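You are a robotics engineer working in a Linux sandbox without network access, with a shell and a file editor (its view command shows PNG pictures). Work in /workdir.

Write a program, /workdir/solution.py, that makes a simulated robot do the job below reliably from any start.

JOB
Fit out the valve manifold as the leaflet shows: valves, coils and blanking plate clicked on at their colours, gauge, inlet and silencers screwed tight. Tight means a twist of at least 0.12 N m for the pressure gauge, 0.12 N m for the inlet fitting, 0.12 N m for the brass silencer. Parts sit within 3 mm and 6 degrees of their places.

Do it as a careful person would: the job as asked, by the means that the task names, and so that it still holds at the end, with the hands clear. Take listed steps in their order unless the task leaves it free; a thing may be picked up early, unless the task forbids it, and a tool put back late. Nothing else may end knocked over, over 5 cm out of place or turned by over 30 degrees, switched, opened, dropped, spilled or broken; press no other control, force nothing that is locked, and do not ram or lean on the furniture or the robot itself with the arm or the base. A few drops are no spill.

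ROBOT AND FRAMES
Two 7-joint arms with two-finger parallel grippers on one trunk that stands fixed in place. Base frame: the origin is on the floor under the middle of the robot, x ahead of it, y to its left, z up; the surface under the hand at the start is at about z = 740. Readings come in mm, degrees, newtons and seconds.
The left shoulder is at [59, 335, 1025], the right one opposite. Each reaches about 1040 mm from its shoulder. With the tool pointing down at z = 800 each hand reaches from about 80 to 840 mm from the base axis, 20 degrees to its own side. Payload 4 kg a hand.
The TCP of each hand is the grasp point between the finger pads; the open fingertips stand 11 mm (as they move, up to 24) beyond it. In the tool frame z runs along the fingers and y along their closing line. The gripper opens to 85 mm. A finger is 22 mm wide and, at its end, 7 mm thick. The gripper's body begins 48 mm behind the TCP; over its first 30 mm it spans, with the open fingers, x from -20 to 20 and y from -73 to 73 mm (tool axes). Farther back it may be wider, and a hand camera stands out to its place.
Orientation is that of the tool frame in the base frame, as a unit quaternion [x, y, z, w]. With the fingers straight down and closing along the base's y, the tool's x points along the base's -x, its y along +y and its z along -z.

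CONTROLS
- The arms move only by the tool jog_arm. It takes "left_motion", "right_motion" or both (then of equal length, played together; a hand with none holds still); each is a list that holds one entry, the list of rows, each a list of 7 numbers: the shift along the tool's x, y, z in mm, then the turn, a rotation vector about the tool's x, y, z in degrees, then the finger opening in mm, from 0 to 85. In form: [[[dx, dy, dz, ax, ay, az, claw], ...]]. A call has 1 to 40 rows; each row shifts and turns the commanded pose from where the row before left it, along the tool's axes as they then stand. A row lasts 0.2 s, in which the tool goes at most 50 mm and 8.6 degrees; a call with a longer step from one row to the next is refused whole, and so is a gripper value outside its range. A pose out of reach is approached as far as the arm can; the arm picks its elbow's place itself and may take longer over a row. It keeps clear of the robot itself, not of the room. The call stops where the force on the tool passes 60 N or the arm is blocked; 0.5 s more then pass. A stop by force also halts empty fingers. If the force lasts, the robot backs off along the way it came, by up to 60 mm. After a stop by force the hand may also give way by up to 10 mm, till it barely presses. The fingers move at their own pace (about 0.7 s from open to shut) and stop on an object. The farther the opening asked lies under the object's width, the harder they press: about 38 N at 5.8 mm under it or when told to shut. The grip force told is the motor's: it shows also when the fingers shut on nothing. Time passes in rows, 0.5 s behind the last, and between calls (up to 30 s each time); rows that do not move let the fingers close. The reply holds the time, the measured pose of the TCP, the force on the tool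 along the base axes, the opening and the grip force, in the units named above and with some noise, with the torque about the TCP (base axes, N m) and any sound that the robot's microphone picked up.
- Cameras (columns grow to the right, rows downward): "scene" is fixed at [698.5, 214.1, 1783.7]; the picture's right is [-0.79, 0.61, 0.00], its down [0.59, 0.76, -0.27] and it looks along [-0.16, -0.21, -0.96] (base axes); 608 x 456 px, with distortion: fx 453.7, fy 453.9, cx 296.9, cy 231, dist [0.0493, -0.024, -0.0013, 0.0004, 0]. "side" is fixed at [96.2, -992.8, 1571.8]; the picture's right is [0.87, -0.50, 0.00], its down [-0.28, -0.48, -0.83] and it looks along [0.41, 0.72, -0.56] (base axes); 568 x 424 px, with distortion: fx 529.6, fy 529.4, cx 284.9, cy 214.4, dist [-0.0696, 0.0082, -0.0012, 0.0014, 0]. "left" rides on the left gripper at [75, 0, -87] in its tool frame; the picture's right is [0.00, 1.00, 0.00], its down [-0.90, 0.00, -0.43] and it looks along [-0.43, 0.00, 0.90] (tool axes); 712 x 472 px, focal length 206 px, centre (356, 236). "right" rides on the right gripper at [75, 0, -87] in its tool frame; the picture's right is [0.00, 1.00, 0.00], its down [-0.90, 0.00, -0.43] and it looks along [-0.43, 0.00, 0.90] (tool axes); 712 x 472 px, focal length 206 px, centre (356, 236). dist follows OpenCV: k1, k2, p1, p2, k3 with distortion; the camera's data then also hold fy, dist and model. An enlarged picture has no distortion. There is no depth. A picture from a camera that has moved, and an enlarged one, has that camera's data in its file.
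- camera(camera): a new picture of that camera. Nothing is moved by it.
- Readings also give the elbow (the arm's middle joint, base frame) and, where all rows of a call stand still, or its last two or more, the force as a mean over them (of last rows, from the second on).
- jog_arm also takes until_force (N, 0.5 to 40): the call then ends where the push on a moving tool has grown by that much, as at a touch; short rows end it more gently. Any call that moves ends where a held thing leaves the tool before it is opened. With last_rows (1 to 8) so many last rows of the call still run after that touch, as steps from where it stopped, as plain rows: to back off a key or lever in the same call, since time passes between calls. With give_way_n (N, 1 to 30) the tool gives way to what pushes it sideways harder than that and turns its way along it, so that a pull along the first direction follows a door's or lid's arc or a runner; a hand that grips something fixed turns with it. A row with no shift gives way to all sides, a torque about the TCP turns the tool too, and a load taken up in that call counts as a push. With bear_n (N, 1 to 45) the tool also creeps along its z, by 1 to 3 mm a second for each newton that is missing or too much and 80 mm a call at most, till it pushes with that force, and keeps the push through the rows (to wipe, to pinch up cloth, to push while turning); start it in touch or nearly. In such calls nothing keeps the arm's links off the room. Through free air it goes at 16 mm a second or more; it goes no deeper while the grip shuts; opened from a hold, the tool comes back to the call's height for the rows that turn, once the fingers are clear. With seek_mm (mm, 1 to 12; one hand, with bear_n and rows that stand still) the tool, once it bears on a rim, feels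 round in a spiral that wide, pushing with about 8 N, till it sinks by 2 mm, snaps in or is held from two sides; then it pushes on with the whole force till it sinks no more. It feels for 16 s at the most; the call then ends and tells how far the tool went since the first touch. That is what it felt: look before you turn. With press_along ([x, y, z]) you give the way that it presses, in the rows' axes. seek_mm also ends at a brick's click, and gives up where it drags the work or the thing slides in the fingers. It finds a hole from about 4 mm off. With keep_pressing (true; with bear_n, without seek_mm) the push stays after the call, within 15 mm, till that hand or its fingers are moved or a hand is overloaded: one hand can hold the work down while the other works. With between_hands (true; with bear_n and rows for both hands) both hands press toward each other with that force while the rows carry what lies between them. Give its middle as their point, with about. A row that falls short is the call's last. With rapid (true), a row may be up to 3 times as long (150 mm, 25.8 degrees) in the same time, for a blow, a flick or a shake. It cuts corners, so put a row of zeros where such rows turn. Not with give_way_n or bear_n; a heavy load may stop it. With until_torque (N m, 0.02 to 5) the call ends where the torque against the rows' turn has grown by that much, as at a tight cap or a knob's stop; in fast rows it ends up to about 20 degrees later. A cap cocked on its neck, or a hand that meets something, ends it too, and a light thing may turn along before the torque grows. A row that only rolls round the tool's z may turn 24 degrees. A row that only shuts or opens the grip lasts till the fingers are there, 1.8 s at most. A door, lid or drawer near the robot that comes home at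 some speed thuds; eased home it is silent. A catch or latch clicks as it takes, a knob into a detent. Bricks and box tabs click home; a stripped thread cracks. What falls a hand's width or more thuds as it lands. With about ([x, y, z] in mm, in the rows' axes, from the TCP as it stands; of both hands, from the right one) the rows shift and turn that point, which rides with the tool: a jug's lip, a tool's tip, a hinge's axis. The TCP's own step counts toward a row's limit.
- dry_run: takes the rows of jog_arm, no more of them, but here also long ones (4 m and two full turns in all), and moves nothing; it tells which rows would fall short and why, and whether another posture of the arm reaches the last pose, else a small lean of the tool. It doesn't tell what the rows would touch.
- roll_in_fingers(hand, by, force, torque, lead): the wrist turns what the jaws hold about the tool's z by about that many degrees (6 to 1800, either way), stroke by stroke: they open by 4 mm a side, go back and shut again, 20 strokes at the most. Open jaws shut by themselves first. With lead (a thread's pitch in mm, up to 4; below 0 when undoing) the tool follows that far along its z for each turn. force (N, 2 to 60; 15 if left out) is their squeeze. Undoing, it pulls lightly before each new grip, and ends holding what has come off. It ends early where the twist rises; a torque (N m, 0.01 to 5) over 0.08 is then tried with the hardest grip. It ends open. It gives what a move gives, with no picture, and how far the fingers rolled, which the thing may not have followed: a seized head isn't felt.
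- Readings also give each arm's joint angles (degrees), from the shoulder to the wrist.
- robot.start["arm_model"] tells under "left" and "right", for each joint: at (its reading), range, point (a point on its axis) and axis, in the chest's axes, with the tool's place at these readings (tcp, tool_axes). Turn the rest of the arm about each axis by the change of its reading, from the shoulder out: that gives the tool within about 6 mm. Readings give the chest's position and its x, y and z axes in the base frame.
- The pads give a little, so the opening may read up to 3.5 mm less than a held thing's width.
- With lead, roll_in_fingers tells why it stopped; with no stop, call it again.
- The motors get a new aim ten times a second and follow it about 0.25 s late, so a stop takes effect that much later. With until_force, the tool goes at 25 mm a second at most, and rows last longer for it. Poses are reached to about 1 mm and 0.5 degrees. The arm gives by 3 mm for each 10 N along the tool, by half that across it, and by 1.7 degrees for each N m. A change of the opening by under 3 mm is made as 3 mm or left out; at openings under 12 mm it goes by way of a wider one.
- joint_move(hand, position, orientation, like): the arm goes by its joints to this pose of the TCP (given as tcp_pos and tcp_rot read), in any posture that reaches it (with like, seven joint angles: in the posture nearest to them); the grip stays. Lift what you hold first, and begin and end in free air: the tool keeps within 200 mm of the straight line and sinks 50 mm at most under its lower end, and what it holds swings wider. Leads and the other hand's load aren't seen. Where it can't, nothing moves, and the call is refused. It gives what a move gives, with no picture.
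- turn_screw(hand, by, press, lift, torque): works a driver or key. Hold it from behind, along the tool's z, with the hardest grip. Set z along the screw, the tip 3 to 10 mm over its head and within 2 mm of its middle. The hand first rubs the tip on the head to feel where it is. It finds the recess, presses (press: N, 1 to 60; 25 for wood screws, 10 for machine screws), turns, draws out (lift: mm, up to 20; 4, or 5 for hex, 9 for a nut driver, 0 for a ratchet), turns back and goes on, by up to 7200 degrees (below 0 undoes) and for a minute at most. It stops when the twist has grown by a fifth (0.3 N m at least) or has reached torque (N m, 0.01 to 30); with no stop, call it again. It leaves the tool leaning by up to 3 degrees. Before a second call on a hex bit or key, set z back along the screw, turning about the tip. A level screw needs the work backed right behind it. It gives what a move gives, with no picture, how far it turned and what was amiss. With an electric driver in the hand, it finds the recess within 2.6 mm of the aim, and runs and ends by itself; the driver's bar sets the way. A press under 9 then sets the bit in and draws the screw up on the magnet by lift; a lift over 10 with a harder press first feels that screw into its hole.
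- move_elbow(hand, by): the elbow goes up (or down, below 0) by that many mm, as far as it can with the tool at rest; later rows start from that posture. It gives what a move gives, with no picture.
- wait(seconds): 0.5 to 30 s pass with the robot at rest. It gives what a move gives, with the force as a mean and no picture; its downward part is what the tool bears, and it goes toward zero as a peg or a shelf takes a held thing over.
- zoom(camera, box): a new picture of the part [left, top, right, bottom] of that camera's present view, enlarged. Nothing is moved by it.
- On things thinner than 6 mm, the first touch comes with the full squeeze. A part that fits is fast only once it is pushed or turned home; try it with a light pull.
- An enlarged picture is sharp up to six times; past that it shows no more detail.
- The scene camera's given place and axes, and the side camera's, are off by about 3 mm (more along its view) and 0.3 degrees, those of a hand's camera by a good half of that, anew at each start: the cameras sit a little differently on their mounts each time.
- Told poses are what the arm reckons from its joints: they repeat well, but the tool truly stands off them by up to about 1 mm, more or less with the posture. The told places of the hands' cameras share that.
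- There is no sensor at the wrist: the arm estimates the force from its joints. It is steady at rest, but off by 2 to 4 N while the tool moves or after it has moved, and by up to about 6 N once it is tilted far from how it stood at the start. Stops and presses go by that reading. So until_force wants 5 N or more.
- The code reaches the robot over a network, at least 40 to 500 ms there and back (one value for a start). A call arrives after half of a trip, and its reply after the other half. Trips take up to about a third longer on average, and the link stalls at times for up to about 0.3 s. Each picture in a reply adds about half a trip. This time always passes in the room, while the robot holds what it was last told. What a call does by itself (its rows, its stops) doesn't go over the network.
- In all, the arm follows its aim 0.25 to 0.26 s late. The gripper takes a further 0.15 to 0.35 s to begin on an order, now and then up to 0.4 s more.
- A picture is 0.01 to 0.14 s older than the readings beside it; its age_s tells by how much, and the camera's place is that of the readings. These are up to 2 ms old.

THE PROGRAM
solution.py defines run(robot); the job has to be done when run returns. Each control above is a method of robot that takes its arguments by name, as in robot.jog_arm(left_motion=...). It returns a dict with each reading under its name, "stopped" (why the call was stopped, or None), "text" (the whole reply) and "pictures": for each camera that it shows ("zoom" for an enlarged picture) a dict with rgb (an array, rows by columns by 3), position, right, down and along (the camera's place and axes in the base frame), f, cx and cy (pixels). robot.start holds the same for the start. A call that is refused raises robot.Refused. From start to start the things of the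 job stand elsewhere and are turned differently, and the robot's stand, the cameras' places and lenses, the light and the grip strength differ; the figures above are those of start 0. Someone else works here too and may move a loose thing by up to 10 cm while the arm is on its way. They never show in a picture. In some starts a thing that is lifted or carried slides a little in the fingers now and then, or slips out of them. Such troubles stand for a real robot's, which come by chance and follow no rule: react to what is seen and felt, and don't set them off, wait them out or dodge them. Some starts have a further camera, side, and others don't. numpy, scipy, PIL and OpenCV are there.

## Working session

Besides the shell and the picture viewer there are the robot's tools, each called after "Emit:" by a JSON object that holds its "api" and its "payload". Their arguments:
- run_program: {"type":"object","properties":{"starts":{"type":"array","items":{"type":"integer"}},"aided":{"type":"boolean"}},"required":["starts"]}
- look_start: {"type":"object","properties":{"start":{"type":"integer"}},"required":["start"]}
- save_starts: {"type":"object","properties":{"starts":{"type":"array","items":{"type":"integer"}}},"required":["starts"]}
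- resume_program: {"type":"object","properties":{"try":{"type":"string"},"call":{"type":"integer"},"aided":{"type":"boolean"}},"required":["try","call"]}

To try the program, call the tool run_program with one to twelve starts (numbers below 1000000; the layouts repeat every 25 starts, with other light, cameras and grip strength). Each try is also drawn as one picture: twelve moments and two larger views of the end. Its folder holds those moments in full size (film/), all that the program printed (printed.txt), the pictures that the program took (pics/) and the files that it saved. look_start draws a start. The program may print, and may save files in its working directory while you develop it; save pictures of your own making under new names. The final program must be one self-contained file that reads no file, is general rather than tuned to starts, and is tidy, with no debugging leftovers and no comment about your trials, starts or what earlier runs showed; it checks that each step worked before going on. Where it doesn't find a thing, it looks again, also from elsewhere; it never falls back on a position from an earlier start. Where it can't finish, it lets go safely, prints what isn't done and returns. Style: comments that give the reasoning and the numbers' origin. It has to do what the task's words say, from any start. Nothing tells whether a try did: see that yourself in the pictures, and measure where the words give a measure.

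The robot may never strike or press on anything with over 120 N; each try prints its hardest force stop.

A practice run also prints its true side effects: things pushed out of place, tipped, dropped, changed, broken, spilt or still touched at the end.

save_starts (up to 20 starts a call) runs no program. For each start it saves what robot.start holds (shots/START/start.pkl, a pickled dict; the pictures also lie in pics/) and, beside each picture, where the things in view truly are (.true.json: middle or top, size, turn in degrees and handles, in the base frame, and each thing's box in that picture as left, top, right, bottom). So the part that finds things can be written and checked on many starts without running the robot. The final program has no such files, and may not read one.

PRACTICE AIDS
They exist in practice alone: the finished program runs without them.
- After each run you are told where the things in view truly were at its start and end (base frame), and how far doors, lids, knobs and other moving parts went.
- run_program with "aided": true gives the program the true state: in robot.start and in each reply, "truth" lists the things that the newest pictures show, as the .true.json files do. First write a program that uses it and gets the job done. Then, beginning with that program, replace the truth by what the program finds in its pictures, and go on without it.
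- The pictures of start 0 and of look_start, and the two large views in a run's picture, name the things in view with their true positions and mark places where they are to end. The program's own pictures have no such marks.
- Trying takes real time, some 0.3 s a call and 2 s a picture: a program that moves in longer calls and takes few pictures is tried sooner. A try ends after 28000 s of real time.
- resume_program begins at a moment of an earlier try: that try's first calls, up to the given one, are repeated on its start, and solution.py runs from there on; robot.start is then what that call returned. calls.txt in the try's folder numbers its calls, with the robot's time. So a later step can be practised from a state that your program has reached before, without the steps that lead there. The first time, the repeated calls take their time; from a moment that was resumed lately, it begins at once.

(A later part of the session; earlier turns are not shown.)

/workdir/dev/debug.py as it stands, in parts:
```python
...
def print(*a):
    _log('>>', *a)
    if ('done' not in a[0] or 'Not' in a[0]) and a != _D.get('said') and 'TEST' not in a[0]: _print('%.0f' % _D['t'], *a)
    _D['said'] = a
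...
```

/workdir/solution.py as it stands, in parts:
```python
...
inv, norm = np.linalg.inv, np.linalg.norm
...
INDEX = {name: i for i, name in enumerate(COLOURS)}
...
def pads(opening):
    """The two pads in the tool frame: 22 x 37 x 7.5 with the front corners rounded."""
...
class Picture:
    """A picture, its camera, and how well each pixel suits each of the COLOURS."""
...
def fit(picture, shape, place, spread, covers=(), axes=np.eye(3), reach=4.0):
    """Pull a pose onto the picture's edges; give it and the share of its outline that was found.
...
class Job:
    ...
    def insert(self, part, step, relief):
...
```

View /workdir/dev/m68.png

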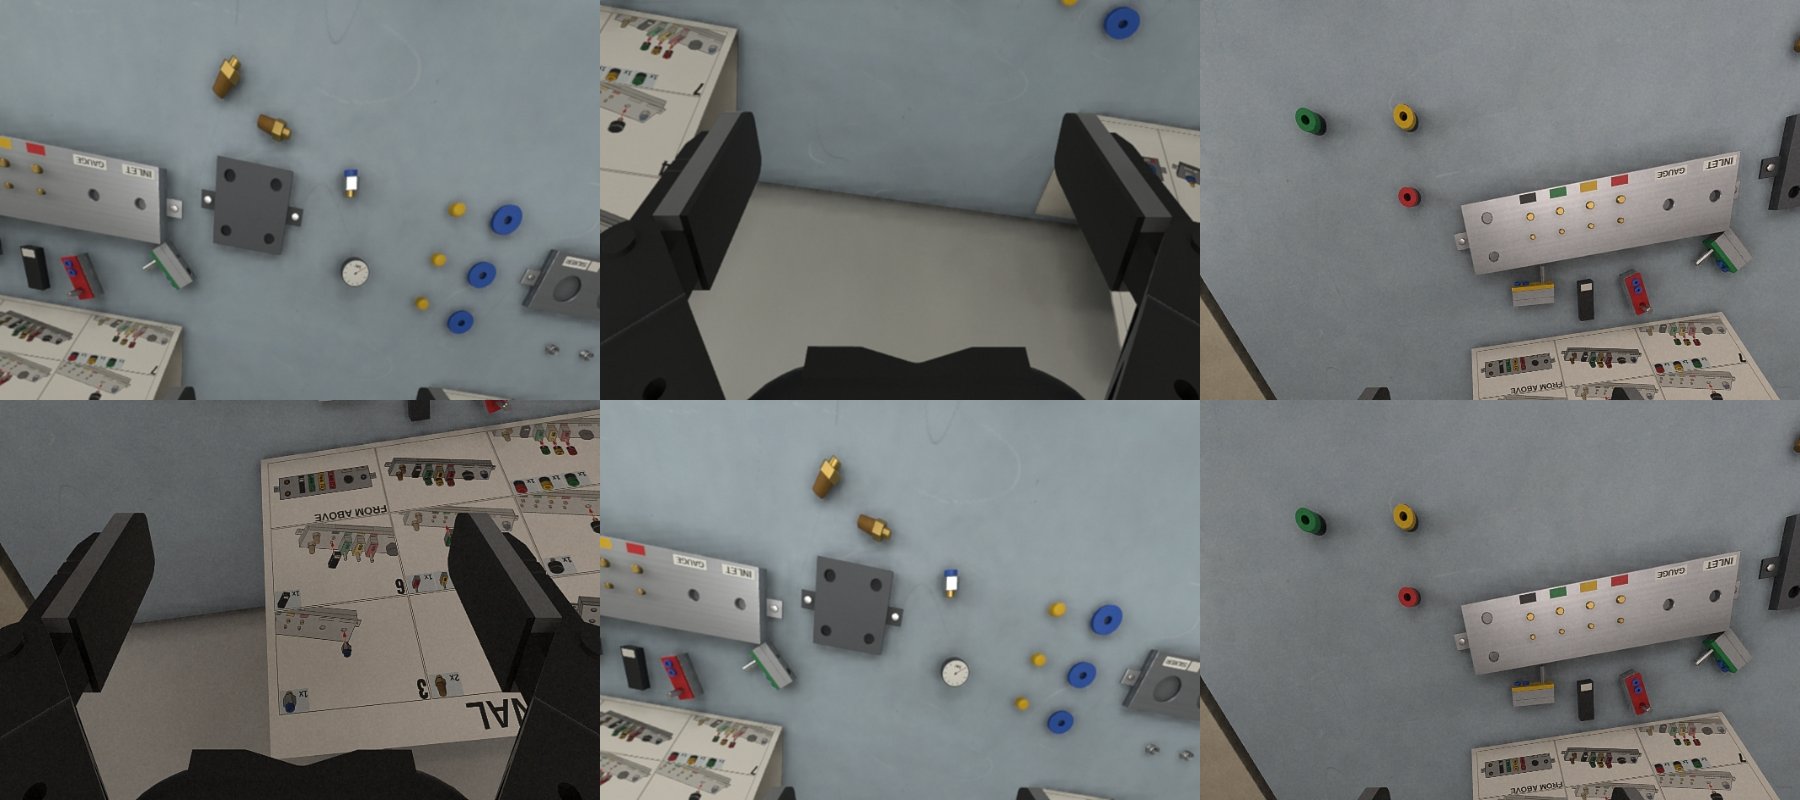

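```bash
cd /workdir && cat > dev/t40.py <<'EOF'
import sys, glob, pickle, cv2, numpy as np, os
sys.path.insert(0,'/workdir')
cv2.setNumThreads(1)
import solution as S
from multiprocessing import Pool
np.set_printoptions(precision=1, suppress=True, linewidth=200)
def cal(p, colour):
    rgb=cv2.imdecode(p['png'],1)
    pic=S.Picture(rgb,p['eye'],p['focal'],p['centre'],p['tint'])
    shape=S.pads(p['width']); shape.solids=[(S.INDEX[colour],c) for _,c in shape.solids]
    seen,q=S.fit(pic,shape,p['tool'],(3,3,3,0,0,0),(),p['tool'][:3,:3],5)
    return q,-(S.inv(p['tool'])@seen)[:3,3]
def one(f):
    P=pickle.load(open(f,'rb'))[:24]; out=[]
    for p in P:
        if abs(p['focal']-483)<12 and p['tool'][2,3]>1100:
            out.append('%s %s '%(f.split('/')[1],p['side'][0])+' | '.join('%.2f %s'%cal(p,c) for c in ('black','gloss')))
    return out
fs=[f for f in sorted(glob.glob('runs/02[35]_*/pics.pkl')+glob.glob('runs/03[46]_*/pics.pkl')) if '036_start68' not in f]+['dev/p68.pkl']
with Pool(os.cpu_count()) as pool:
    for o in pool.map(one,fs): print('\n'.join(o))
EOF
nproc; time python dev/t40.py
```

```text
2
023_start104 l 0.50 [-0.9  0.5  0.8] | 0.48 [-0.9  0.5  0.8]
023_start104 r 0.50 [-0.1 -1.5 -4.7] | 0.48 [-0.1 -1.5 -4.7]
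023_start109 l 0.49 [0.1 0.6 1.2] | 0.48 [0.2 0.6 1.2]
023_start109 r 0.50 [-1.3  0.6 -0.1] | 0.49 [-1.3  0.6 -0.1]
023_start125 l 0.49 [-0.4  1.   0.3] | 0.48 [-0.4  1.   0.3]
023_start125 r 0.51 [-2.  -1.9 -0.7] | 0.49 [-2.  -1.9 -0.8]
023_start158 l 0.51 [-2.9  0.8  0.4] | 0.48 [-2.8  0.8  0.4]
023_start158 r 0.51 [0.  1.2 0.2] | 0.48 [0.  1.2 0.2]
023_start160 l 0.51 [-2.1 -1.4  4. ] | 0.48 [-2.1 -1.4  4. ]
023_start160 r 0.50 [-4.2  0.6 -0.1] | 0.47 [-4.2  0.6 -0.1]
023_start183 l 0.52 [-0.3  1.2  1. ] | 0.50 [-0.3  1.2  1. ]
023_start183 r 0.51 [-0.2  2.2 -0.1] | 0.50 [-0.1  2.2 -0.1]
023_start186 l 0.53 [0.3 2.2 0.2] | 0.50 [0.4 2.2 0.2]
023_start186 r 0.50 [-1.7 -0.1  3.9] | 0.49 [-1.7 -0.1  3.9]
023_start200 l 0.49 [ 1.6  1.4 -0.9] | 0.48 [ 1.6  1.4 -0.9]
023_start200 r 0.50 [ 1.5  0.4 -1.5] | 0.48 [ 1.5  0.4 -1.5]
025_start0 l 0.50 [-1.6  0.1  2.9] | 0.48 [-1.6  0.1  2.9]
025_start0 r 0.50 [-0.1 -0.4  0.9] | 0.49 [-0.1 -0.4  0.9]
025_start2 l 0.49 [ 0.8  0.5 -0.3] | 0.48 [ 0.8  0.5 -0.3]
025_start2 r 0.50 [-1.3 -0.8  3.6] | 0.48 [-1.3 -0.8  3.6]
025_start3 l 0.52 [-0.1 -0.4 -0.3] | 0.51 [-0.1 -0.4 -0.3]
025_start3 r 0.52 [-0.1  0.1 -0.2] | 0.51 [-0.1  0.1 -0.2]
025_start35 l 0.52 [-1.1  0.9  0.1] | 0.50 [-1.1  0.9  0.1]
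025_start35 r 0.52 [-0.8 -0.3 -1.2] | 0.51 [-0.8 -0.3 -1.3]
025_start4 l 0.52 [-0.1 -0.4  1.3] | 0.49 [-0.1 -0.4  1.3]
025_start4 r 0.52 [-2.5 -0.5  1.1] | 0.50 [-2.5 -0.5  1.1]
025_start5 l 0.49 [ 1.7 -2.   0.2] | 0.48 [ 1.7 -2.   0.2]
025_start5 r 0.51 [-1.1  1.1  2.5] | 0.49 [-1.1  1.1  2.5]
025_start6 l 0.49 [0.2 0.  1.4] | 0.47 [0.3 0.  1.4]
025_start6 r 0.51 [-2.9 -1.9 -0.6] | 0.49 [-2.8 -1.9 -0.6]
025_start8 l 0.50 [-1.4 -0.2  2.3] | 0.48 [-1.4 -0.2  2.3]
025_start8 r 0.51 [ 1.4 -1.2  0.7] | 0.48 [ 1.4 -1.2  0.7]
034_start10 l 0.51 [-1.7  0.   0.9] | 0.49 [-1.7  0.   0.9]
034_start10 r 0.52 [ 0.9 -0.7 -2.5] | 0.50 [ 0.9 -0.7 -2.5]
034_start106 l 0.49 [-1.7 -1.8  1.9] | 0.48 [-1.7 -1.8  1.9]
034_start106 r 0.50 [ 1.4  0.  -2.1] | 0.48 [ 1.4  0.  -2.1]
034_start113 l 0.51 [-3.   0.8  3.6] | 0.48 [-3.   0.8  3.6]
034_start113 r 0.49 [-1.7  1.5  2.8] | 0.43 [-1.7  1.5  2.7]
034_start13 l 0.49 [ 2.3 -1.4  0.2] | 0.47 [ 2.3 -1.4  0.2]
034_start13 r 0.47 [-0.2  0.5  0. ] | 0.42 [-0.2  0.5 -0. ]
034_start138 l 0.51 [-1.3 -0.5  2.2] | 0.49 [-1.2 -0.5  2.2]
034_start138 r 0.49 [-1.7  1.5  0.4] | 0.43 [-1.6  1.5  0.4]
034_start32 l 0.50 [-1.8 -0.9  1.4] | 0.48 [-1.8 -0.9  1.4]
034_start32 r 0.49 [ 0.1 -1.7 -2.3] | 0.48 [ 0.1 -1.7 -2.4]
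034_start43 l 0.49 [ 1.5 -0.4 -1.7] | 0.45 [ 1.6 -0.5 -1.8]
034_start43 r 0.51 [-1.4  1.  -3.2] | 0.49 [-1.4  1.  -3.2]
034_start92 l 0.52 [-0.5  0.6  1.3] | 0.50 [-0.5  0.6  1.3]
034_start92 r 0.50 [-1.4 -1.1  2.2] | 0.48 [-1.4 -1.1  2.2]
036_start1014 l 0.48 [-0.5  1.9  0.7] | 0.46 [-0.5  1.9  0.7]
036_start1014 r 0.51 [-0.7 -3.  -2.3] | 0.51 [-0.7 -3.  -2.3]
036_start113 l 0.52 [-3.1  0.8  3.7] | 0.49 [-3.1  0.8  3.7]
036_start113 r 0.49 [-1.5  2.   2.3] | 0.43 [-1.5  2.   2.3]
036_start2015 l 0.51 [-0.8  0.4  0.5] | 0.49 [-0.8  0.4  0.6]
036_start2015 r 0.50 [ 0.1 -2.  -2.2] | 0.49 [ 0.1 -2.  -2.2]
036_start3016 l 0.51 [-2.2 -0.6  0.3] | 0.48 [-2.2 -0.6  0.3]
036_start3016 r 0.51 [-0.5  2.6  0.7] | 0.48 [-0.5  2.6  0.8]
036_start39 l 0.48 [-0.7  1.   0.1] | 0.46 [-0.7  1.   0.1]
036_start39 r 0.51 [-2.2 -0.7  1.4] | 0.50 [-2.2 -0.7  1.4]
036_start40 l 0.51 [-1.3  1.   2.9] | 0.50 [-1.3  1.   2.8]
036_start40 r 0.51 [-0.4  1.9  0.9] | 0.49 [-0.4  1.9  0.9]
036_start4004 l 0.51 [ 1.3 -0.2 -0.9] | 0.49 [ 1.3 -0.2 -1. ]
036_start4004 r 0.52 [-1.3 -0.6 -1. ] | 0.51 [-1.2 -0.6 -1.1]
036_start41 l 0.47 [-2.5 -0.6 -0.6] | 0.45 [-2.5 -0.6 -0.5]
036_start41 r 0.50 [2.6 0.1 1.9] | 0.48 [2.7 0.1 1.9]
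036_start5012 l 0.50 [-1.   2.   0.4] | 0.50 [-1.   2.1  0.4]
036_start5012 r 0.50 [ 0.2 -0.7 -1.3] | 0.48 [ 0.2 -0.7 -1.3]
036_start63 l 0.50 [-0.5 -0.2  1.2] | 0.47 [-0.5 -0.2  1.2]
036_start63 r 0.48 [ 2.3  1.6 -1.2] | 0.42 [ 2.4  1.7 -1.2]
036_start67 l 0.51 [-0.9  0.5 -2.6] | 0.48 [-0.9  0.5 -2.6]
036_start67 r 0.50 [-1.3  0.  -0.7] | 0.47 [-1.3  0.  -0.7]
p68.pkl l 0.44 [ 1.9  0.5 -0.1] | 0.39 [ 1.8  0.5 -0.1]
p68.pkl r 0.51 [-2.   0.1  4.8] | 0.47 [-1.9  0.1  4.8]
p68.pkl l 0.41 [ 2.5 -0.7 -0.1] | 0.38 [ 2.4 -0.7 -0.1]
p68.pkl l 0.43 [1.9 1.  0. ] | 0.40 [1.8 1.  0. ]
p68.pkl l 0.42 [ 2.6 -0.4  0.4] | 0.36 [ 2.6 -0.4  0.4]
p68.pkl l 0.44 [ 2.3 -0.   0.1] | 0.38 [-2.7 -2.5  4.2]
p68.pkl l 0.45 [2.  0.3 0.2] | 0.40 [1.9 0.3 0.2]
real	0m24.331s
user	0m41.542s
sys	0m4.604s
```

```bash
cd /workdir; grep -n "quality" src/*.py; sed -n '/def calibrate/,/^    def [a-z_]*(/p' src/d_arm.py; sed -n '/def find_fixtures/,/^    def [a-z_]*(/p' src/*.py
```

```text
src/c_see.py:158:    total, quality = np.zeros(6), 0.0
src/c_see.py:180:        quality = np.mean(strength / (1 + (misses / max(0.5 * scale, 1.0)) ** 4))
src/c_see.py:181:    return place, quality
src/c_see.py:193:Found = namedtuple("Found", "place quality score")
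src/c_see.py:199:    place, quality = fit(picture, shape, place, spread, covers, axes, reach)
src/c_see.py:200:    return Found(place, quality, quality + agreement(picture, shape, place, covers))
src/c_see.py:234:    if max(fits, key=worth).quality < 0.62:
src/c_see.py:289:    if best.quality < 0.6 and levels[1]:
src/c_see.py:312:                place, quality = fit(picture, MANIFOLD, place, (5, 5, 5, 0, 0, 3), reach=reach)
src/c_see.py:313:            found.append((quality * agreement(picture, MANIFOLD, place), place))
src/d_arm.py:242:        seen, quality = fit(picture, shape, self.pose, (3, 3, 3, 0, 0, 0), (), self.pose[:3, :3], 5)
src/d_arm.py:243:        if quality > 0.45:
src/f_job.py:140:        return found if found.quality > 0.38 and found.score > 1.0 and hidden < 0.5 else NOT_FOUND
src/f_job.py:148:                place, quality = fit(picture, part.shape, self.goal(part), (5, 5, 0.5, 0, 0, 0), [arm.body()])
src/f_job.py:150:                if quality > 0.28 and picture.shows(ball(middle, 13)).all():
src/f_job.py:208:            place, quality = fit(picture, MANIFOLD, self.manifold, (4, 4, 4, 0, 0, 1), [arm.body()])
src/f_job.py:209:            if quality > 0.5:
src/f_job.py:260:        if best.quality < 0.28:
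src/f_job.py:423:            found, quality = fit(picture, base.shape, self.seat(base), (1.5, 1.5, 1, 0, 0, 0.2), covers,
src/f_job.py:425:            if quality > 0.28:
    def calibrate(self):
        """The camera sits a few mm off its told place; the open pads show by how much."""
        if self.tint is None:
            self.picture()
        shape = pads(self.width)
        picture = self.picture(apply(self.pose, shape.corners * 1.15))
        seen, quality = fit(picture, shape, self.pose, (3, 3, 3, 0, 0, 0), (), self.pose[:3, :3], 5)
        if quality > 0.45:
            self.lens_error, self.calibrated = -(inv(self.pose) @ seen)[:3, 3], True

    def body(self):
    def find_fixtures(self):
        for views in self.lookouts():
            score, self.manifold = max((find_manifold(picture, self.table) for _, picture in views),
                                       key=lambda found: found[0])
            if score > 0.3 and all(arm.calibrated for arm in self.arms):
                break
        if score <= 0.3:
            raise Setback("the manifold is not in sight")
        self.fixtures = [(MANIFOLD, self.manifold)]
        self.leaflet = find_leaflet([picture for _, picture in views], self.manifold)
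        holder = self.spot(views, HOLDER)
        # Each hand measures its end of the manifold from close by.
        close = []
        for arm in self.arms:
            end = apply(self.manifold, arm.outward * 70)
            self.use(arm)
            self.stand(arm, end - X * 30 + Z * 160)
            picture = arm.picture(end + np.c_[oblong(110, 260), np.full(8, DECK)])
            place, quality = fit(picture, MANIFOLD, self.manifold, (4, 4, 4, 0, 0, 1), [arm.body()])
            if quality > 0.5:
                close.append(place)
        if close:
            close = np.array(close)
            self.manifold = shift(close[:, :3, 3].mean(0)) @ turn(turn_of(close).mean(0))
        self.table = self.manifold[2, 3]
        self.fixtures = [(MANIFOLD, self.manifold)]
        self.perches = [self.goal(part)[:3, 3] for part in self.parts if part.shape.sides > 1]
        if holder is not None:
            holder[2, 3] = self.table
            self.fixtures.append((HOLDER, holder))
            self.perches += [apply(holder, (*at, 7)) for at in HOLDER_HOLES]

    def survey(self):
```

```bash
cd /workdir; cat src/f_job.py; cat dev/build.sh; ls
```

```text
# ------------------------------------------------------------------ the job

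TIGHTENING = 0.3            # N m: well over the 0.12 asked, as the arm's torque reading is rough
ENOUGH = 0.19               # N m: what will do, should the pads keep slipping before that
PITCH = 1.337               # of the G1/4 threads; 4 mm of it are left when a stud stands in its port
CLICK_FORCE = 40            # push fits take up to 30 N, and the force reading is a few N off
TRIES = 14                  # picks, fastenings and setbacks for one part
# Where the TCP goes to look over the table, as (x, y towards the arm's own side).
LOOKOUTS = ((590, 260), (470, 150), (620, 430), (680, 130), (450, 430))
# Where to search, in the manifold's frame: farther out the table ends, or other jobs' things lie.
AREA = ((-380, -570), (330, 570))


@dataclass(eq=False)
class Part:
    name: str
    shape: Shape
    seat: tuple             # where its foot ends, in the manifold's frame
    entry: float            # how far above that it first meets the manifold or stem
    proud: float            # how far above that it stands before it is fastened
    spanner: tuple = None   # for a screw: the fingertips' height on it, and its width there
    thumb: tuple = None     # for a push fit: where the fingertips press, the jaws' axis and opening
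    base: "Part" = None     # what it sits on, if not on the manifold
    place: np.ndarray = None
    turned: float = 0.0     # how far it has been screwed in
    clicked: bool = False
    misses: int = 0         # how often it would not fasten since it was put in
    fast: bool = False
    shunned: list = field(default_factory=list)     # (arm, tool pose) of tries that went wrong

    @contextmanager
    def risking(self, arm, tool):
        """Remember this pose if what is done there goes wrong, so as to try another one."""
        try:
            yield
        except Setback:
            self.shunned.append((arm, tool))
            raise


def parts_in_order():
    """The leaflet's steps: silencers, inlet, gauge, valves, blanking plate, coils."""
    def screw(name, shape, port, spanner):
        return Part(name, shape, (*PORTS[port], DECK - 9), 9, 4, spanner=spanner)

    colours = ("red", "yellow", "green")
    # The fingertips straddle a valve's two ports, and the stem that shows through a coil.
    valves = [Part(f"{colour} valve", valve(colour), (0, STATIONS[colour], DECK), 8, 1,
                   thumb=((-10, 0, 30), Y, 13)) for colour in colours]
    coils = [Part(f"{colour} coil", coil(colour), (17, STATIONS[colour], DECK + 30), 28, 1,
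                  thumb=((0, 0, 26), X, 15), base=base) for colour, base in zip(colours, valves)]
    plate = Part("blanking plate", PLATE, (0, STATIONS["black"], DECK), 8, 1, thumb=((-5, 0, 16), X, 13))
    return [screw("rear silencer", SILENCER, "rear", (13, 21)),
            screw("front silencer", SILENCER, "front", (13, 21)),
            screw("inlet fitting", INLET, "inlet", (14, 22)),
            screw("pressure gauge", GAUGE, "gauge", (24, 40)), *valves, plate, *coils]


class Job:
    def __init__(self, robot):
        self.arms = [Arm(robot, "left"), Arm(robot, "right")]
        self.parts = parts_in_order()
        self.table = 740.0          # as told; measured once the manifold is found
        self.manifold = np.eye(4)
        self.leaflet = NO_LEAFLET
        self.fixtures = []          # (shape, pose) of what is fixed to the table
        self.perches = []           # where a part's foot can be: in a hole or on a stem

    # ---- what is where

    def known(self, without=None):
        return [(part.shape, part.place) for part in self.parts
                if part is not without and part.place is not None]

    def seat(self, part):
        return self.manifold @ shift(part.seat)

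    def goal(self, part):
        """Where the part stands in its seat before it is fastened."""
        return shift(0, 0, part.proud) @ self.seat(part)

    def seated(self, part):
        """Whether the part stands in its seat, fastened or not."""
        if part.place is None:
            return False
        error = inv(self.seat(part)) @ part.place
        square = error[2, 2] if part.shape.sides > 1 else min(error[0, 0], error[2, 2])
        return (norm(error[:2, 3]) < 4.5 and -3 < error[2, 3] < part.proud + 3
                and square > np.cos(np.radians(6)))

    def ready(self, part):
        """Whether to fasten it; what has failed at that twice is taken out and put in anew."""
        # Not so a coil: pulling it would pull its valve off.
        return self.seated(part) and (part.misses < 2 or part.base is not None)

    def ground(self, points):
        """The height of the table, or of the leaflet: it leans back by more than 1 in 3."""
        local = (points[..., :2] - self.manifold[:2, 3]) @ self.manifold[:2, :2]
        foot, right, left = self.leaflet
        beside = np.maximum(np.maximum(right - local[..., 1], local[..., 1] - left) - 50, 0)
        return self.table + np.clip(3 * (local[..., 0] - foot + 3) - 10 * beside, 0, 300)

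    def floor(self, points):
        """How low the hand and its load may be on their way: over a valve stem, mounted or not."""
        tops = [apply(place, shape.corners)[:, 2].max() for shape, place in self.known()]
        return np.maximum(max([self.table + 58, *tops]), self.ground(points)) + 15

    def relief(self, without=None):
        return Relief(self.table, self.ground, self.fixtures + self.known(without))

    def levels_under(self, picture, pixel, relief):
        """The usual heights for a thing seen at that pixel to stand at, and those after a fall."""
        usual = [self.table]
        for shape, place in self.fixtures:
            size = shape.solids[0][1].max(0)
            spot = apply(inv(place), picture.on_level(pixel, self.table + size[2] + 15))
            if (abs(spot[:2]) < size[:2] + 5).all():
                usual.append(self.table + size[2])
        usual += [perch[2] for perch in self.perches
                  if norm(picture.on_level(pixel, perch[2] + 20)[:2] - perch[:2]) < 15]
        odd = [level for level in self.table + np.array((8, 20, 36, 48, 58))
               if relief.at(picture.on_level(pixel, level + 12), 30) > level - 2]
        return usual, odd

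    def recognise(self, arm, shape, near, part=None):
        """Take a close picture round that point; give the shape as found there."""
        picture = arm.picture(ball(near, shape.radius + 14))
        if not picture.shows(near):
            return NOT_FOUND
        covers = [arm.body(), *((other.shape, other.place) for other in self.parts
                                if part and other.base is part and self.seated(other))]
        relief = self.relief(part)
        levels = self.levels_under(picture, picture.project(near), relief)
        found = locate(picture, shape, near, relief, levels, covers, part and part.place)
        # What is mostly behind a finger has too little outline left to be judged by.
        pixels = picture.project(apply(found.place, shape.corners))
        hidden = np.mean(sample(picture.paint([arm.body()]), pixels[None]) > 0)
        return found if found.quality > 0.38 and found.score > 1.0 and hidden < 0.5 else NOT_FOUND

    def on_stem(self, arms, part):
        """A coil's pose if it is on its stem, where only its outline sets it off from the valve."""
        if part.base and self.seated(part.base):
            middle = apply(self.goal(part), part.shape.middle)
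            for arm in arms:
                picture = arm.picture(ball(middle, 32))
                place, quality = fit(picture, part.shape, self.goal(part), (5, 5, 0.5, 0, 0, 0), [arm.body()])
                # The coil shows over a third of the outline, the bare valve under a fifth.
                if quality > 0.28 and picture.shows(ball(middle, 13)).all():
                    return place
        return None

    def spot(self, views, shape, part=None):
        """Find the shape in wide pictures, and make sure of it in a close one."""
        candidates, relief = [], self.relief(part)
        for arm, picture in views:
            gains = evidence(picture, [*relief.bodies, arm.body()])
            pixels = blobs(picture, gains[INDEX[shape.key]], 10, 60)
            points = picture.on_level(pixels, self.table + 10)
            local = apply(inv(self.manifold), points)[:, :2]
            # The leaflet pictures the same parts, so it is left out too.
            ours = ((local > AREA[0]) & (local < AREA[1])).all(1) & (self.ground(points) < self.table + 20)
            for pixel in pixels[ours][:6]:
                usual, odd = self.levels_under(picture, pixel, relief)
                for level in usual + odd[-1:]:
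                    guesses = resting_guesses(picture, gains, shape, pixel, level, shape.radius * 0.8)
                    candidates.append((*guesses[0], arm))
        tried, best = [], NOT_FOUND
        for score, place, arm in sorted(candidates, key=lambda candidate: -candidate[0]):
            middle = apply(place, shape.middle)
            # Another thing of the same colour can score up to 1.35, so a weak find isn't the end.
            if score < 300 or len(tried) == 3 or best.score > 1.45:
                break
            if not any(other is arm and norm(middle - point) < 15 for other, point in tried):
                tried.append((arm, middle))
                best = max(best, self.recognise(arm, shape, middle, part), key=lambda found: found.score)
        return best.place

    def lookouts(self):
        """A wide picture from each hand, from one pair of places after the other."""
        for x, y in LOOKOUTS:
            for arm in self.arms:
                self.stand(arm, X * x + arm.outward * y + Z * (self.table + 380))
            for arm in self.arms:
                if not arm.calibrated:
                    arm.calibrate()
            yield [(arm, arm.picture()) for arm in self.arms]

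    def find_fixtures(self):
        for views in self.lookouts():
            score, self.manifold = max((find_manifold(picture, self.table) for _, picture in views),
                                       key=lambda found: found[0])
            if score > 0.3 and all(arm.calibrated for arm in self.arms):
                break
        if score <= 0.3:
            raise Setback("the manifold is not in sight")
        self.fixtures = [(MANIFOLD, self.manifold)]
        self.leaflet = find_leaflet([picture for _, picture in views], self.manifold)
        holder = self.spot(views, HOLDER)
        # Each hand measures its end of the manifold from close by.
        close = []
        for arm in self.arms:
            end = apply(self.manifold, arm.outward * 70)
            self.use(arm)
            self.stand(arm, end - X * 30 + Z * 160)
            picture = arm.picture(end + np.c_[oblong(110, 260), np.full(8, DECK)])
            place, quality = fit(picture, MANIFOLD, self.manifold, (4, 4, 4, 0, 0, 1), [arm.body()])
            if quality > 0.5:
                close.append(place)
        if close:
            close = np.array(close)
            self.manifold = shift(close[:, :3, 3].mean(0)) @ turn(turn_of(close).mean(0))
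        self.table = self.manifold[2, 3]
        self.fixtures = [(MANIFOLD, self.manifold)]
        self.perches = [self.goal(part)[:3, 3] for part in self.parts if part.shape.sides > 1]
        if holder is not None:
            holder[2, 3] = self.table
            self.fixtures.append((HOLDER, holder))
            self.perches += [apply(holder, (*at, 7)) for at in HOLDER_HOLES]

    def survey(self):
        """Find all loose parts anew, looking again from elsewhere while any is missing."""
        loose = [part for part in self.parts if not self.seated(part)]
        # The known, the big and the gaudy first: once placed, they don't mislead the search for the rest.
        missing = sorted(loose, key=lambda part: (
            part.place is None, part.shape.key in ("black", "blue"), -part.shape.radius))
        for views in self.lookouts():
            for part in missing:
                place = self.on_stem(self.arms, part) if part.place is None else None
                part.place = self.spot(views, part.shape, part) if place is None else place
            missing = [part for part in missing if part.place is None]
            if not missing:
                break
        # The silencers are alike: the one nearer to the rear port goes there.
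        rear, front = self.parts[:2]
        if rear in loose and front in loose:
            rear.place, front.place = sorted((rear.place, front.place), key=lambda place: (
                np.inf if place is None else gap(place, self.seat(rear))[0]))

    def look_at(self, arm, part):
        """Measure the part from where the hand hovers; it may have been moved meanwhile."""
        arm.grip(OPEN)
        place = self.on_stem([arm], part) if self.seated(part) else None
        if place is None:
            place = self.recognise(arm, part.shape, apply(part.place, part.shape.middle), part).place
        part.place = place
        if place is None:
            raise Setback("it is no longer where it was")

    def look_in_hand(self, part, step, also=()):
        """Measure how the part sits in the fingers now; give the picture."""
        arm, shape = step.arm, part.shape
        if arm.width < step.width - 6:
            raise Setback("it slipped out of the fingers")
        expected = arm.pose @ step.held
        corners = apply(expected, shape.middle + (shape.corners - shape.middle) * 1.5)
        picture = arm.picture(np.vstack([corners, *also]))
        best = fit_held(picture, shape, arm.pose, step.held, [arm.body()])
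        if best.quality < 0.28:
            raise Setback("it doesn't sit in the fingers as it should")
        if shape is PLATE and step.final and gap(
                by_label(picture, best.place, [arm.body()], best.place), best.place)[1] > 90:
            raise Setback("it is the wrong way round")
        step.held = inv(arm.pose) @ best.place
        return picture

    # ---- moving

    def stand(self, arm, place, splay=18):
        """Bring the empty hand there, pointing down and turned by `splay` off the wrist's limit."""
        away = place - arm.shoulder
        heading = np.degrees(np.arctan2(away[1], away[0])) + splay * arm.outward[1]
        # A place too far out for that is reached with the fingers leaning outward.
        target = min((shift(place) @ turn(Z * heading) @ turn(-Y * lean) @ DOWN for lean in (0, 15, 30)),
                     key=lambda tool: np.isinf(arm.strain(tool)))
        if gap(arm.pose, target)[0] > 3:
            arm.travel(target, self.floor)
        arm.grip(OPEN)

    def park(self, arm):
        self.stand(arm, X * 400 + arm.outward * 480 + Z * (self.table + 320), splay=70)

    def use(self, arm):
        for other in self.arms:
            if other is not arm:
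                self.park(other)
                other.untwist()

    def approach(self, arm, tool, opening):
        """Lower the empty fingers to that pose."""
        arm.claw = min(opening, OPEN)
        arm.travel(tool, self.floor)
        if arm.feel_down(tool) > 3:
            raise Setback("the fingers met something on the way down")
        arm.settle(tool, within=0.8)

    def carry(self, part, aside=False):
        """Take the part one step on: to its seat, or to a spot from where that can be done."""
        relief = self.relief(part)
        planner = Planner(self.arms, relief, part.shape, self.goal(part), part.shunned, aside)
        if np.isinf(planner.finish.min()):
            part.place = None       # so that all is looked over before the next try
            raise Impasse("something lies too near its seat")
        step = planner.first_step(part.place)
        if step is None:
            # From afar it may only seem wedged.
            arm = min(self.arms, key=lambda arm: norm(arm.shoulder - part.place[:3, 3]))
            self.use(arm)
            self.stand(arm, apply(part.place, part.shape.middle) + Z * HOVER)
            self.look_at(arm, part)
            step = planner.first_step(part.place)
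        # The last look should be from right over the grasp, as the camera's errors are least there.
        for _ in range(3):
            if step is None:
                break
            with part.risking(step.arm, step.tool):
                self.use(step.arm)
                step.arm.travel(step.tool, self.floor)
                self.look_at(step.arm, part)
            if self.ready(part):
                return
            looked, step = step, planner.first_step(part.place, like=step)
            if step and step.arm is looked.arm and np.less(gap(looked.tool, step.tool), (15, 25)).all():
                break
        if step is None:
            (self.shove if aside else self.make_room)(part)
            return
        part.place, part.turned, part.clicked, part.misses = None, 0.0, False, 0
        with part.risking(step.arm, step.tool):
            self.pick(step)
        with part.risking(step.arm, step.target @ inv(step.held)):
            try:
                (self.insert if step.final else self.put_down)(part, step, relief)
            except Setback:
                self.let_go(step, relief)
                raise

    def make_room(self, part):
        """Put aside a loose neighbour that leaves no room for a finger, or else shove the part."""
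        def distance(other):
            return cdist(*(apply(some.place, some.shape.points)[:, :2] for some in (part, other))).min()

        nearest = min((other for other in self.parts if other is not part and other.place is not None
                       and not self.seated(other)), key=distance, default=None)
        if nearest and distance(nearest) < 22:
            try:
                self.carry(nearest, aside=True)
            finally:
                part.place = None       # either may lie elsewhere than thought: all is looked over
        else:
            self.shove(part)

    def shove(self, part):
        arm, start, end = plan_shove(self.arms, self.relief(part), self.relief(), part.shape,
                                     part.place, part.shunned)
        part.shunned.append((arm, start))
        self.use(arm)
        arm.travel(start, self.floor)
        part.place = None
        self.approach(arm, start, 3)
        arm.follow([end], pace=5, until_force=10)
        arm.nudge(unit((start - end)[:3, 3]) * 3)

    def pick(self, step):
        arm = step.arm
        self.use(arm)
        self.approach(arm, step.tool, step.width + step.slack)
        arm.grip(0)
        # The pads give up to 3.5 mm, and a hexagon may roll from its corners onto its flats.
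        if not step.width - 6 < arm.width < step.width + 2.5:
            arm.grip(step.width + step.slack)
            raise Setback("the fingers did not close on it")

    @staticmethod
    def tool_for(part, step, target):
        """The tool pose that brings the held part to the target; a round one turns least."""
        place = step.arm.pose @ step.held
        if part.shape.sides > 1:
            target = pose((swing(place[:3, 2], target[:3, 2]) @ place)[:3, :3], target[:3, 3])
        return target @ inv(step.held)

    def fly(self, part, step):
        step.arm.travel(step.target @ inv(step.held), self.floor, apply(step.held, part.shape.corners))

    @staticmethod
    def release(step, relief):
        arm = step.arm
        roomy = relief.admits(shift(0, 0, 2) @ arm.pose[None], step.width, ROOMY)[0]
        arm.grip(step.width + (ROOMY if roomy else TIGHT))
        arm.nudge(Z * 45, pace=15)

    def put_down(self, part, step, relief):
        arm = step.arm
        self.fly(part, step)
        self.look_in_hand(part, step)
        # If it has slid up in the fingers, they meet the table first and it drops the rest.
        tools = np.array([shift(0, 0, lift) for lift in range(8)]) @ self.tool_for(part, step, step.target)
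        free = relief.admits(tools, step.width, TIGHT, barely=True)
        if not free.any():
            raise Setback("held like this it can't be laid down")
        tool = tools[np.argmax(free)]
        arm.follow([shift(0, 0, arm.pose[2, 3] - tool[2, 3]) @ tool])
        if arm.feel_down(shift(0, 0, 0.3) @ tool) > 4:
            raise Setback("something is on the spot where it was to be put")
        place = arm.pose @ step.held
        self.release(step, relief)
        levelled = swing(place[:3, :3] @ step.target[2, :3], Z) @ place
        part.place = pose(levelled[:3, :3], (*place[:2, 3], step.target[2, 3]))

    def insert(self, part, step, relief):
        arm = step.arm
        base = part.base or Part("manifold", MANIFOLD, (0, 0, 0), 0, 0)
        self.fly(part, step)
        seat, arm.clicked = self.seat(part), False
        for _ in range(3):
            if arm.feel_down(shift(0, 0, part.entry + 22) @ self.tool_for(part, step, seat)) > 3:
                raise Setback("something is over its seat")
            # Part and seat are measured in one picture, so the arm's own errors drop out.
            around = seat[:3, 3] + np.c_[oblong(*((80, 30) if part.base else (100, 90))), np.zeros(8)]
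            picture = self.look_in_hand(part, step, [around])
            covers = [arm.body(), (part.shape, arm.pose @ step.held), *self.known(base)]
            found, quality = fit(picture, base.shape, self.seat(base), (1.5, 1.5, 1, 0, 0, 0.2), covers,
                                 reach=3)
            if quality > 0.28:
                seat = found @ shift(np.subtract(part.seat, base.seat))
            tool = self.tool_for(part, step, seat)
            # A coil is led 10 mm on and slides the rest: held, it could lever its valve off.
            end = shift(0, 0, max(part.proud, part.entry - 10)) @ tool
            if not relief.admits(end[None], step.width, TIGHT, barely=True)[0]:
                raise Setback("held like this it can't be put in")
            arm.settle(shift(0, 0, part.entry + 2.5) @ tool)
            depth = arm.pose[2, 3] - end[2, 3]
            # 14 N slide a part down a chamfer, but not through the fingers.
            if arm.press(14, depth + 0.5) > depth - 2.5 or arm.clicked:
                break
            arm.nudge(Z * (tool[2, 3] + part.entry + 24 - arm.pose[2, 3]), pace=10)
        else:
            raise Setback("it doesn't go in")
        self.release(step, relief)
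        part.clicked = arm.clicked
        part.place = pose((tool @ step.held)[:3, :3], self.goal(part)[:3, 3])

    def let_go(self, step, relief):
        """Set whatever the hand holds down on a bare spot, as it is, and draw back."""
        arm = step.arm
        if arm.claw == 0 and arm.width > 5:
            # How the part hangs is not known, so all within 45 mm of the fingertips is kept clear.
            load = ball(Z * tip(arm.width), 45)
            # The nearest spot comes first, unless the trouble was right there.
            for spot in sorted(relief.free_spots(45),
                               key=lambda spot: (norm((spot - arm.pose[:3, 3])[:2]) - 60) % 2000):
                with suppress(Setback):
                    arm.travel(pose(arm.pose[:3, :3], spot + Z * 25), self.floor, load)
                    break
            arm.feel_down(shift(0, 0, self.table + 15 - arm.pose[2, 3]) @ arm.pose)
            arm.nudge(Z * 1.5)
        arm.grip(max(arm.width, step.width) + ROOMY)
        arm.nudge(Z * 45, pace=15)

    # ---- fastening

    def fastening_pose(self, part, arms):
        """The easiest arm and upright tool pose for screwing or pressing the seated part."""
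        place = part.place
        if part.spanner:
            point, opening, axis, turns = Z * part.spanner[0], part.spanner[1], Y, range(0, 360, 60)
            frame = swing(place[:3, 2], Z) @ place
        else:
            (point, axis, opening), turns, frame = part.thumb, (0, 180), self.manifold
        tools = [pose(frame[:3, :3], place[:3, 3]) @ shift(point) @ turn(Z * angle)
                 @ pose(np.c_[np.cross(axis, -Z), axis, -Z]) @ shift(0, 0, -tip(opening)) for angle in turns]

        def cost(option):
            arm, tool = option
            distance, angle = gap(arm.pose, tool)
            return arm.strain(tool) + penalty(part.shunned, arm, tool) + distance / 3000 + angle / 1000

        return min(product(arms, tools), key=cost)

    def fasten(self, part):
        """Look at the part from above, then screw it tight or press it home."""
        arm, tool = self.fastening_pose(part, self.arms)
        with part.risking(arm, tool):
            self.use(arm)
            arm.travel(tool, self.floor)
            self.look_at(arm, part)
            if not self.seated(part):
                raise Setback("it is not in its seat")
            # The manifold's measure and this one are about equally good.
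            part.place[:3, 3] = (part.place[:3, 3] + self.goal(part)[:3, 3]) / 2
            part.misses += 1
            (self.screw if part.spanner else self.click)(part, *self.fastening_pose(part, [arm]))
        part.place = pose(part.place[:3, :3], self.seat(part)[:3, 3])
        part.fast, part.misses = True, 0

    def screw(self, part, arm, tool):
        def sunk():
            return min(part.turned * PITCH / 360, part.proud)

        def roll(by, **options):
            # The hand follows the thread only roughly; left too high, it rides off the hexagon.
            arm.settle(shift(0, 0, tool[2, 3] - sunk() - arm.pose[2, 3]) @ arm.pose, within=1)
            reply = arm.call("roll_in_fingers", hand=arm.side, by=by, force=15,
                             lead=PITCH * float(np.sign(by)), **options)
            part.turned = max(part.turned + np.sign(by) * abs(reply["fingers rolled"]), 0)
            return reply["stopped"] or ""

        opening, twists = part.spanner[1] + 12, [0.0]
        self.approach(arm, tool, opening)
        # A call ends after two or three turns without a stop, and the thread takes three.
        for _ in range(4):
            stopped = roll(1800, torque=TIGHTENING)
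            twists += [TIGHTENING] if "torque asked" in stopped else map(
                float, re.findall(r"slip, at about (\d\.\d+)", stopped))
            if max(twists) >= TIGHTENING or "on nothing" in stopped:
                break
        tight = max(twists) >= ENOUGH
        jammed = tight and sunk() < part.proud - 1.5
        if jammed or not (tight or self.ready(part)):
            # It is to be started anew or taken out, so it must be free of the thread.
            part.turned = min(part.turned, 4 * 360)
            for _ in range(3):
                if roll(-int(part.turned) - 90) or part.turned == 0:
                    break
            part.turned = 0.0
        arm.grip(opening)
        arm.nudge(Z * 45, pace=15)
        if jammed or not tight:
            raise Setback("it jammed before it was down" if jammed else "it did not come tight")

    def click(self, part, arm, tool):
        arm.clicked = False
        self.approach(arm, shift(0, 0, 4) @ tool, part.thumb[2])
        arm.press(CLICK_FORCE, 10)
        part.clicked |= arm.clicked
        arm.nudge(Z * 45, pace=15)
        if not part.clicked:
            raise Setback("it did not click")

    # ---- the whole

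    def advance(self, part):
        """Do the next thing that the part needs."""
        if part.place is None:
            self.survey()
        if part.place is None:
            raise Impasse("it is nowhere in sight")
        if self.ready(part):
            self.fasten(part)
            print(f"{part.name}: done")
        else:
            self.carry(part)

    def heed_pops(self):
        """A pop is a push fit coming loose. Which one isn't known, so all are pressed again."""
        for arm in self.arms:
            if arm.popped:
                print("Something popped loose.")
                arm.popped = False
                for part in self.parts:
                    part.fast &= part.thumb is None

    def work(self):
        for arm in self.arms:
            arm.untwist()
        self.find_fixtures()
        # A second round takes up what was left over, as the table is emptier by then.
        for _ in range(2):
            tries = Counter()
            while due := [part for part in self.parts if not part.fast and tries[part] < TRIES
                          and (part.base is None or part.base.fast)]:
                part = due[0]
                try:
                    self.advance(part)
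                    tries[part] += 1
                except Setback as setback:
                    print(f"{part.name}: {setback}")
                    tries[part] += setback.tries
                self.heed_pops()


def run(robot):
    job = Job(robot)
    try:
        job.work()
    except Setback as setback:
        print(f"Stopped: {setback}")
    for arm in job.arms:
        with suppress(Setback):
            job.park(arm)
    missing = [part.name for part in job.parts if not part.fast]
    print("Not done: " + ", ".join(missing) if missing else "The manifold is fitted out.")
#!/bin/bash
cd /workdir; cat src/[a-f]_*.py > solution.py; [ "$1" = debug ] && { echo; echo "DROPS = ${2:-0}"; cat dev/debug.py; } >> solution.py; python -m py_compile solution.py && rm -rf __pycache__ && wc -l solution.py
dev
pics
runs
shots
solution.py
src
start0
v
```

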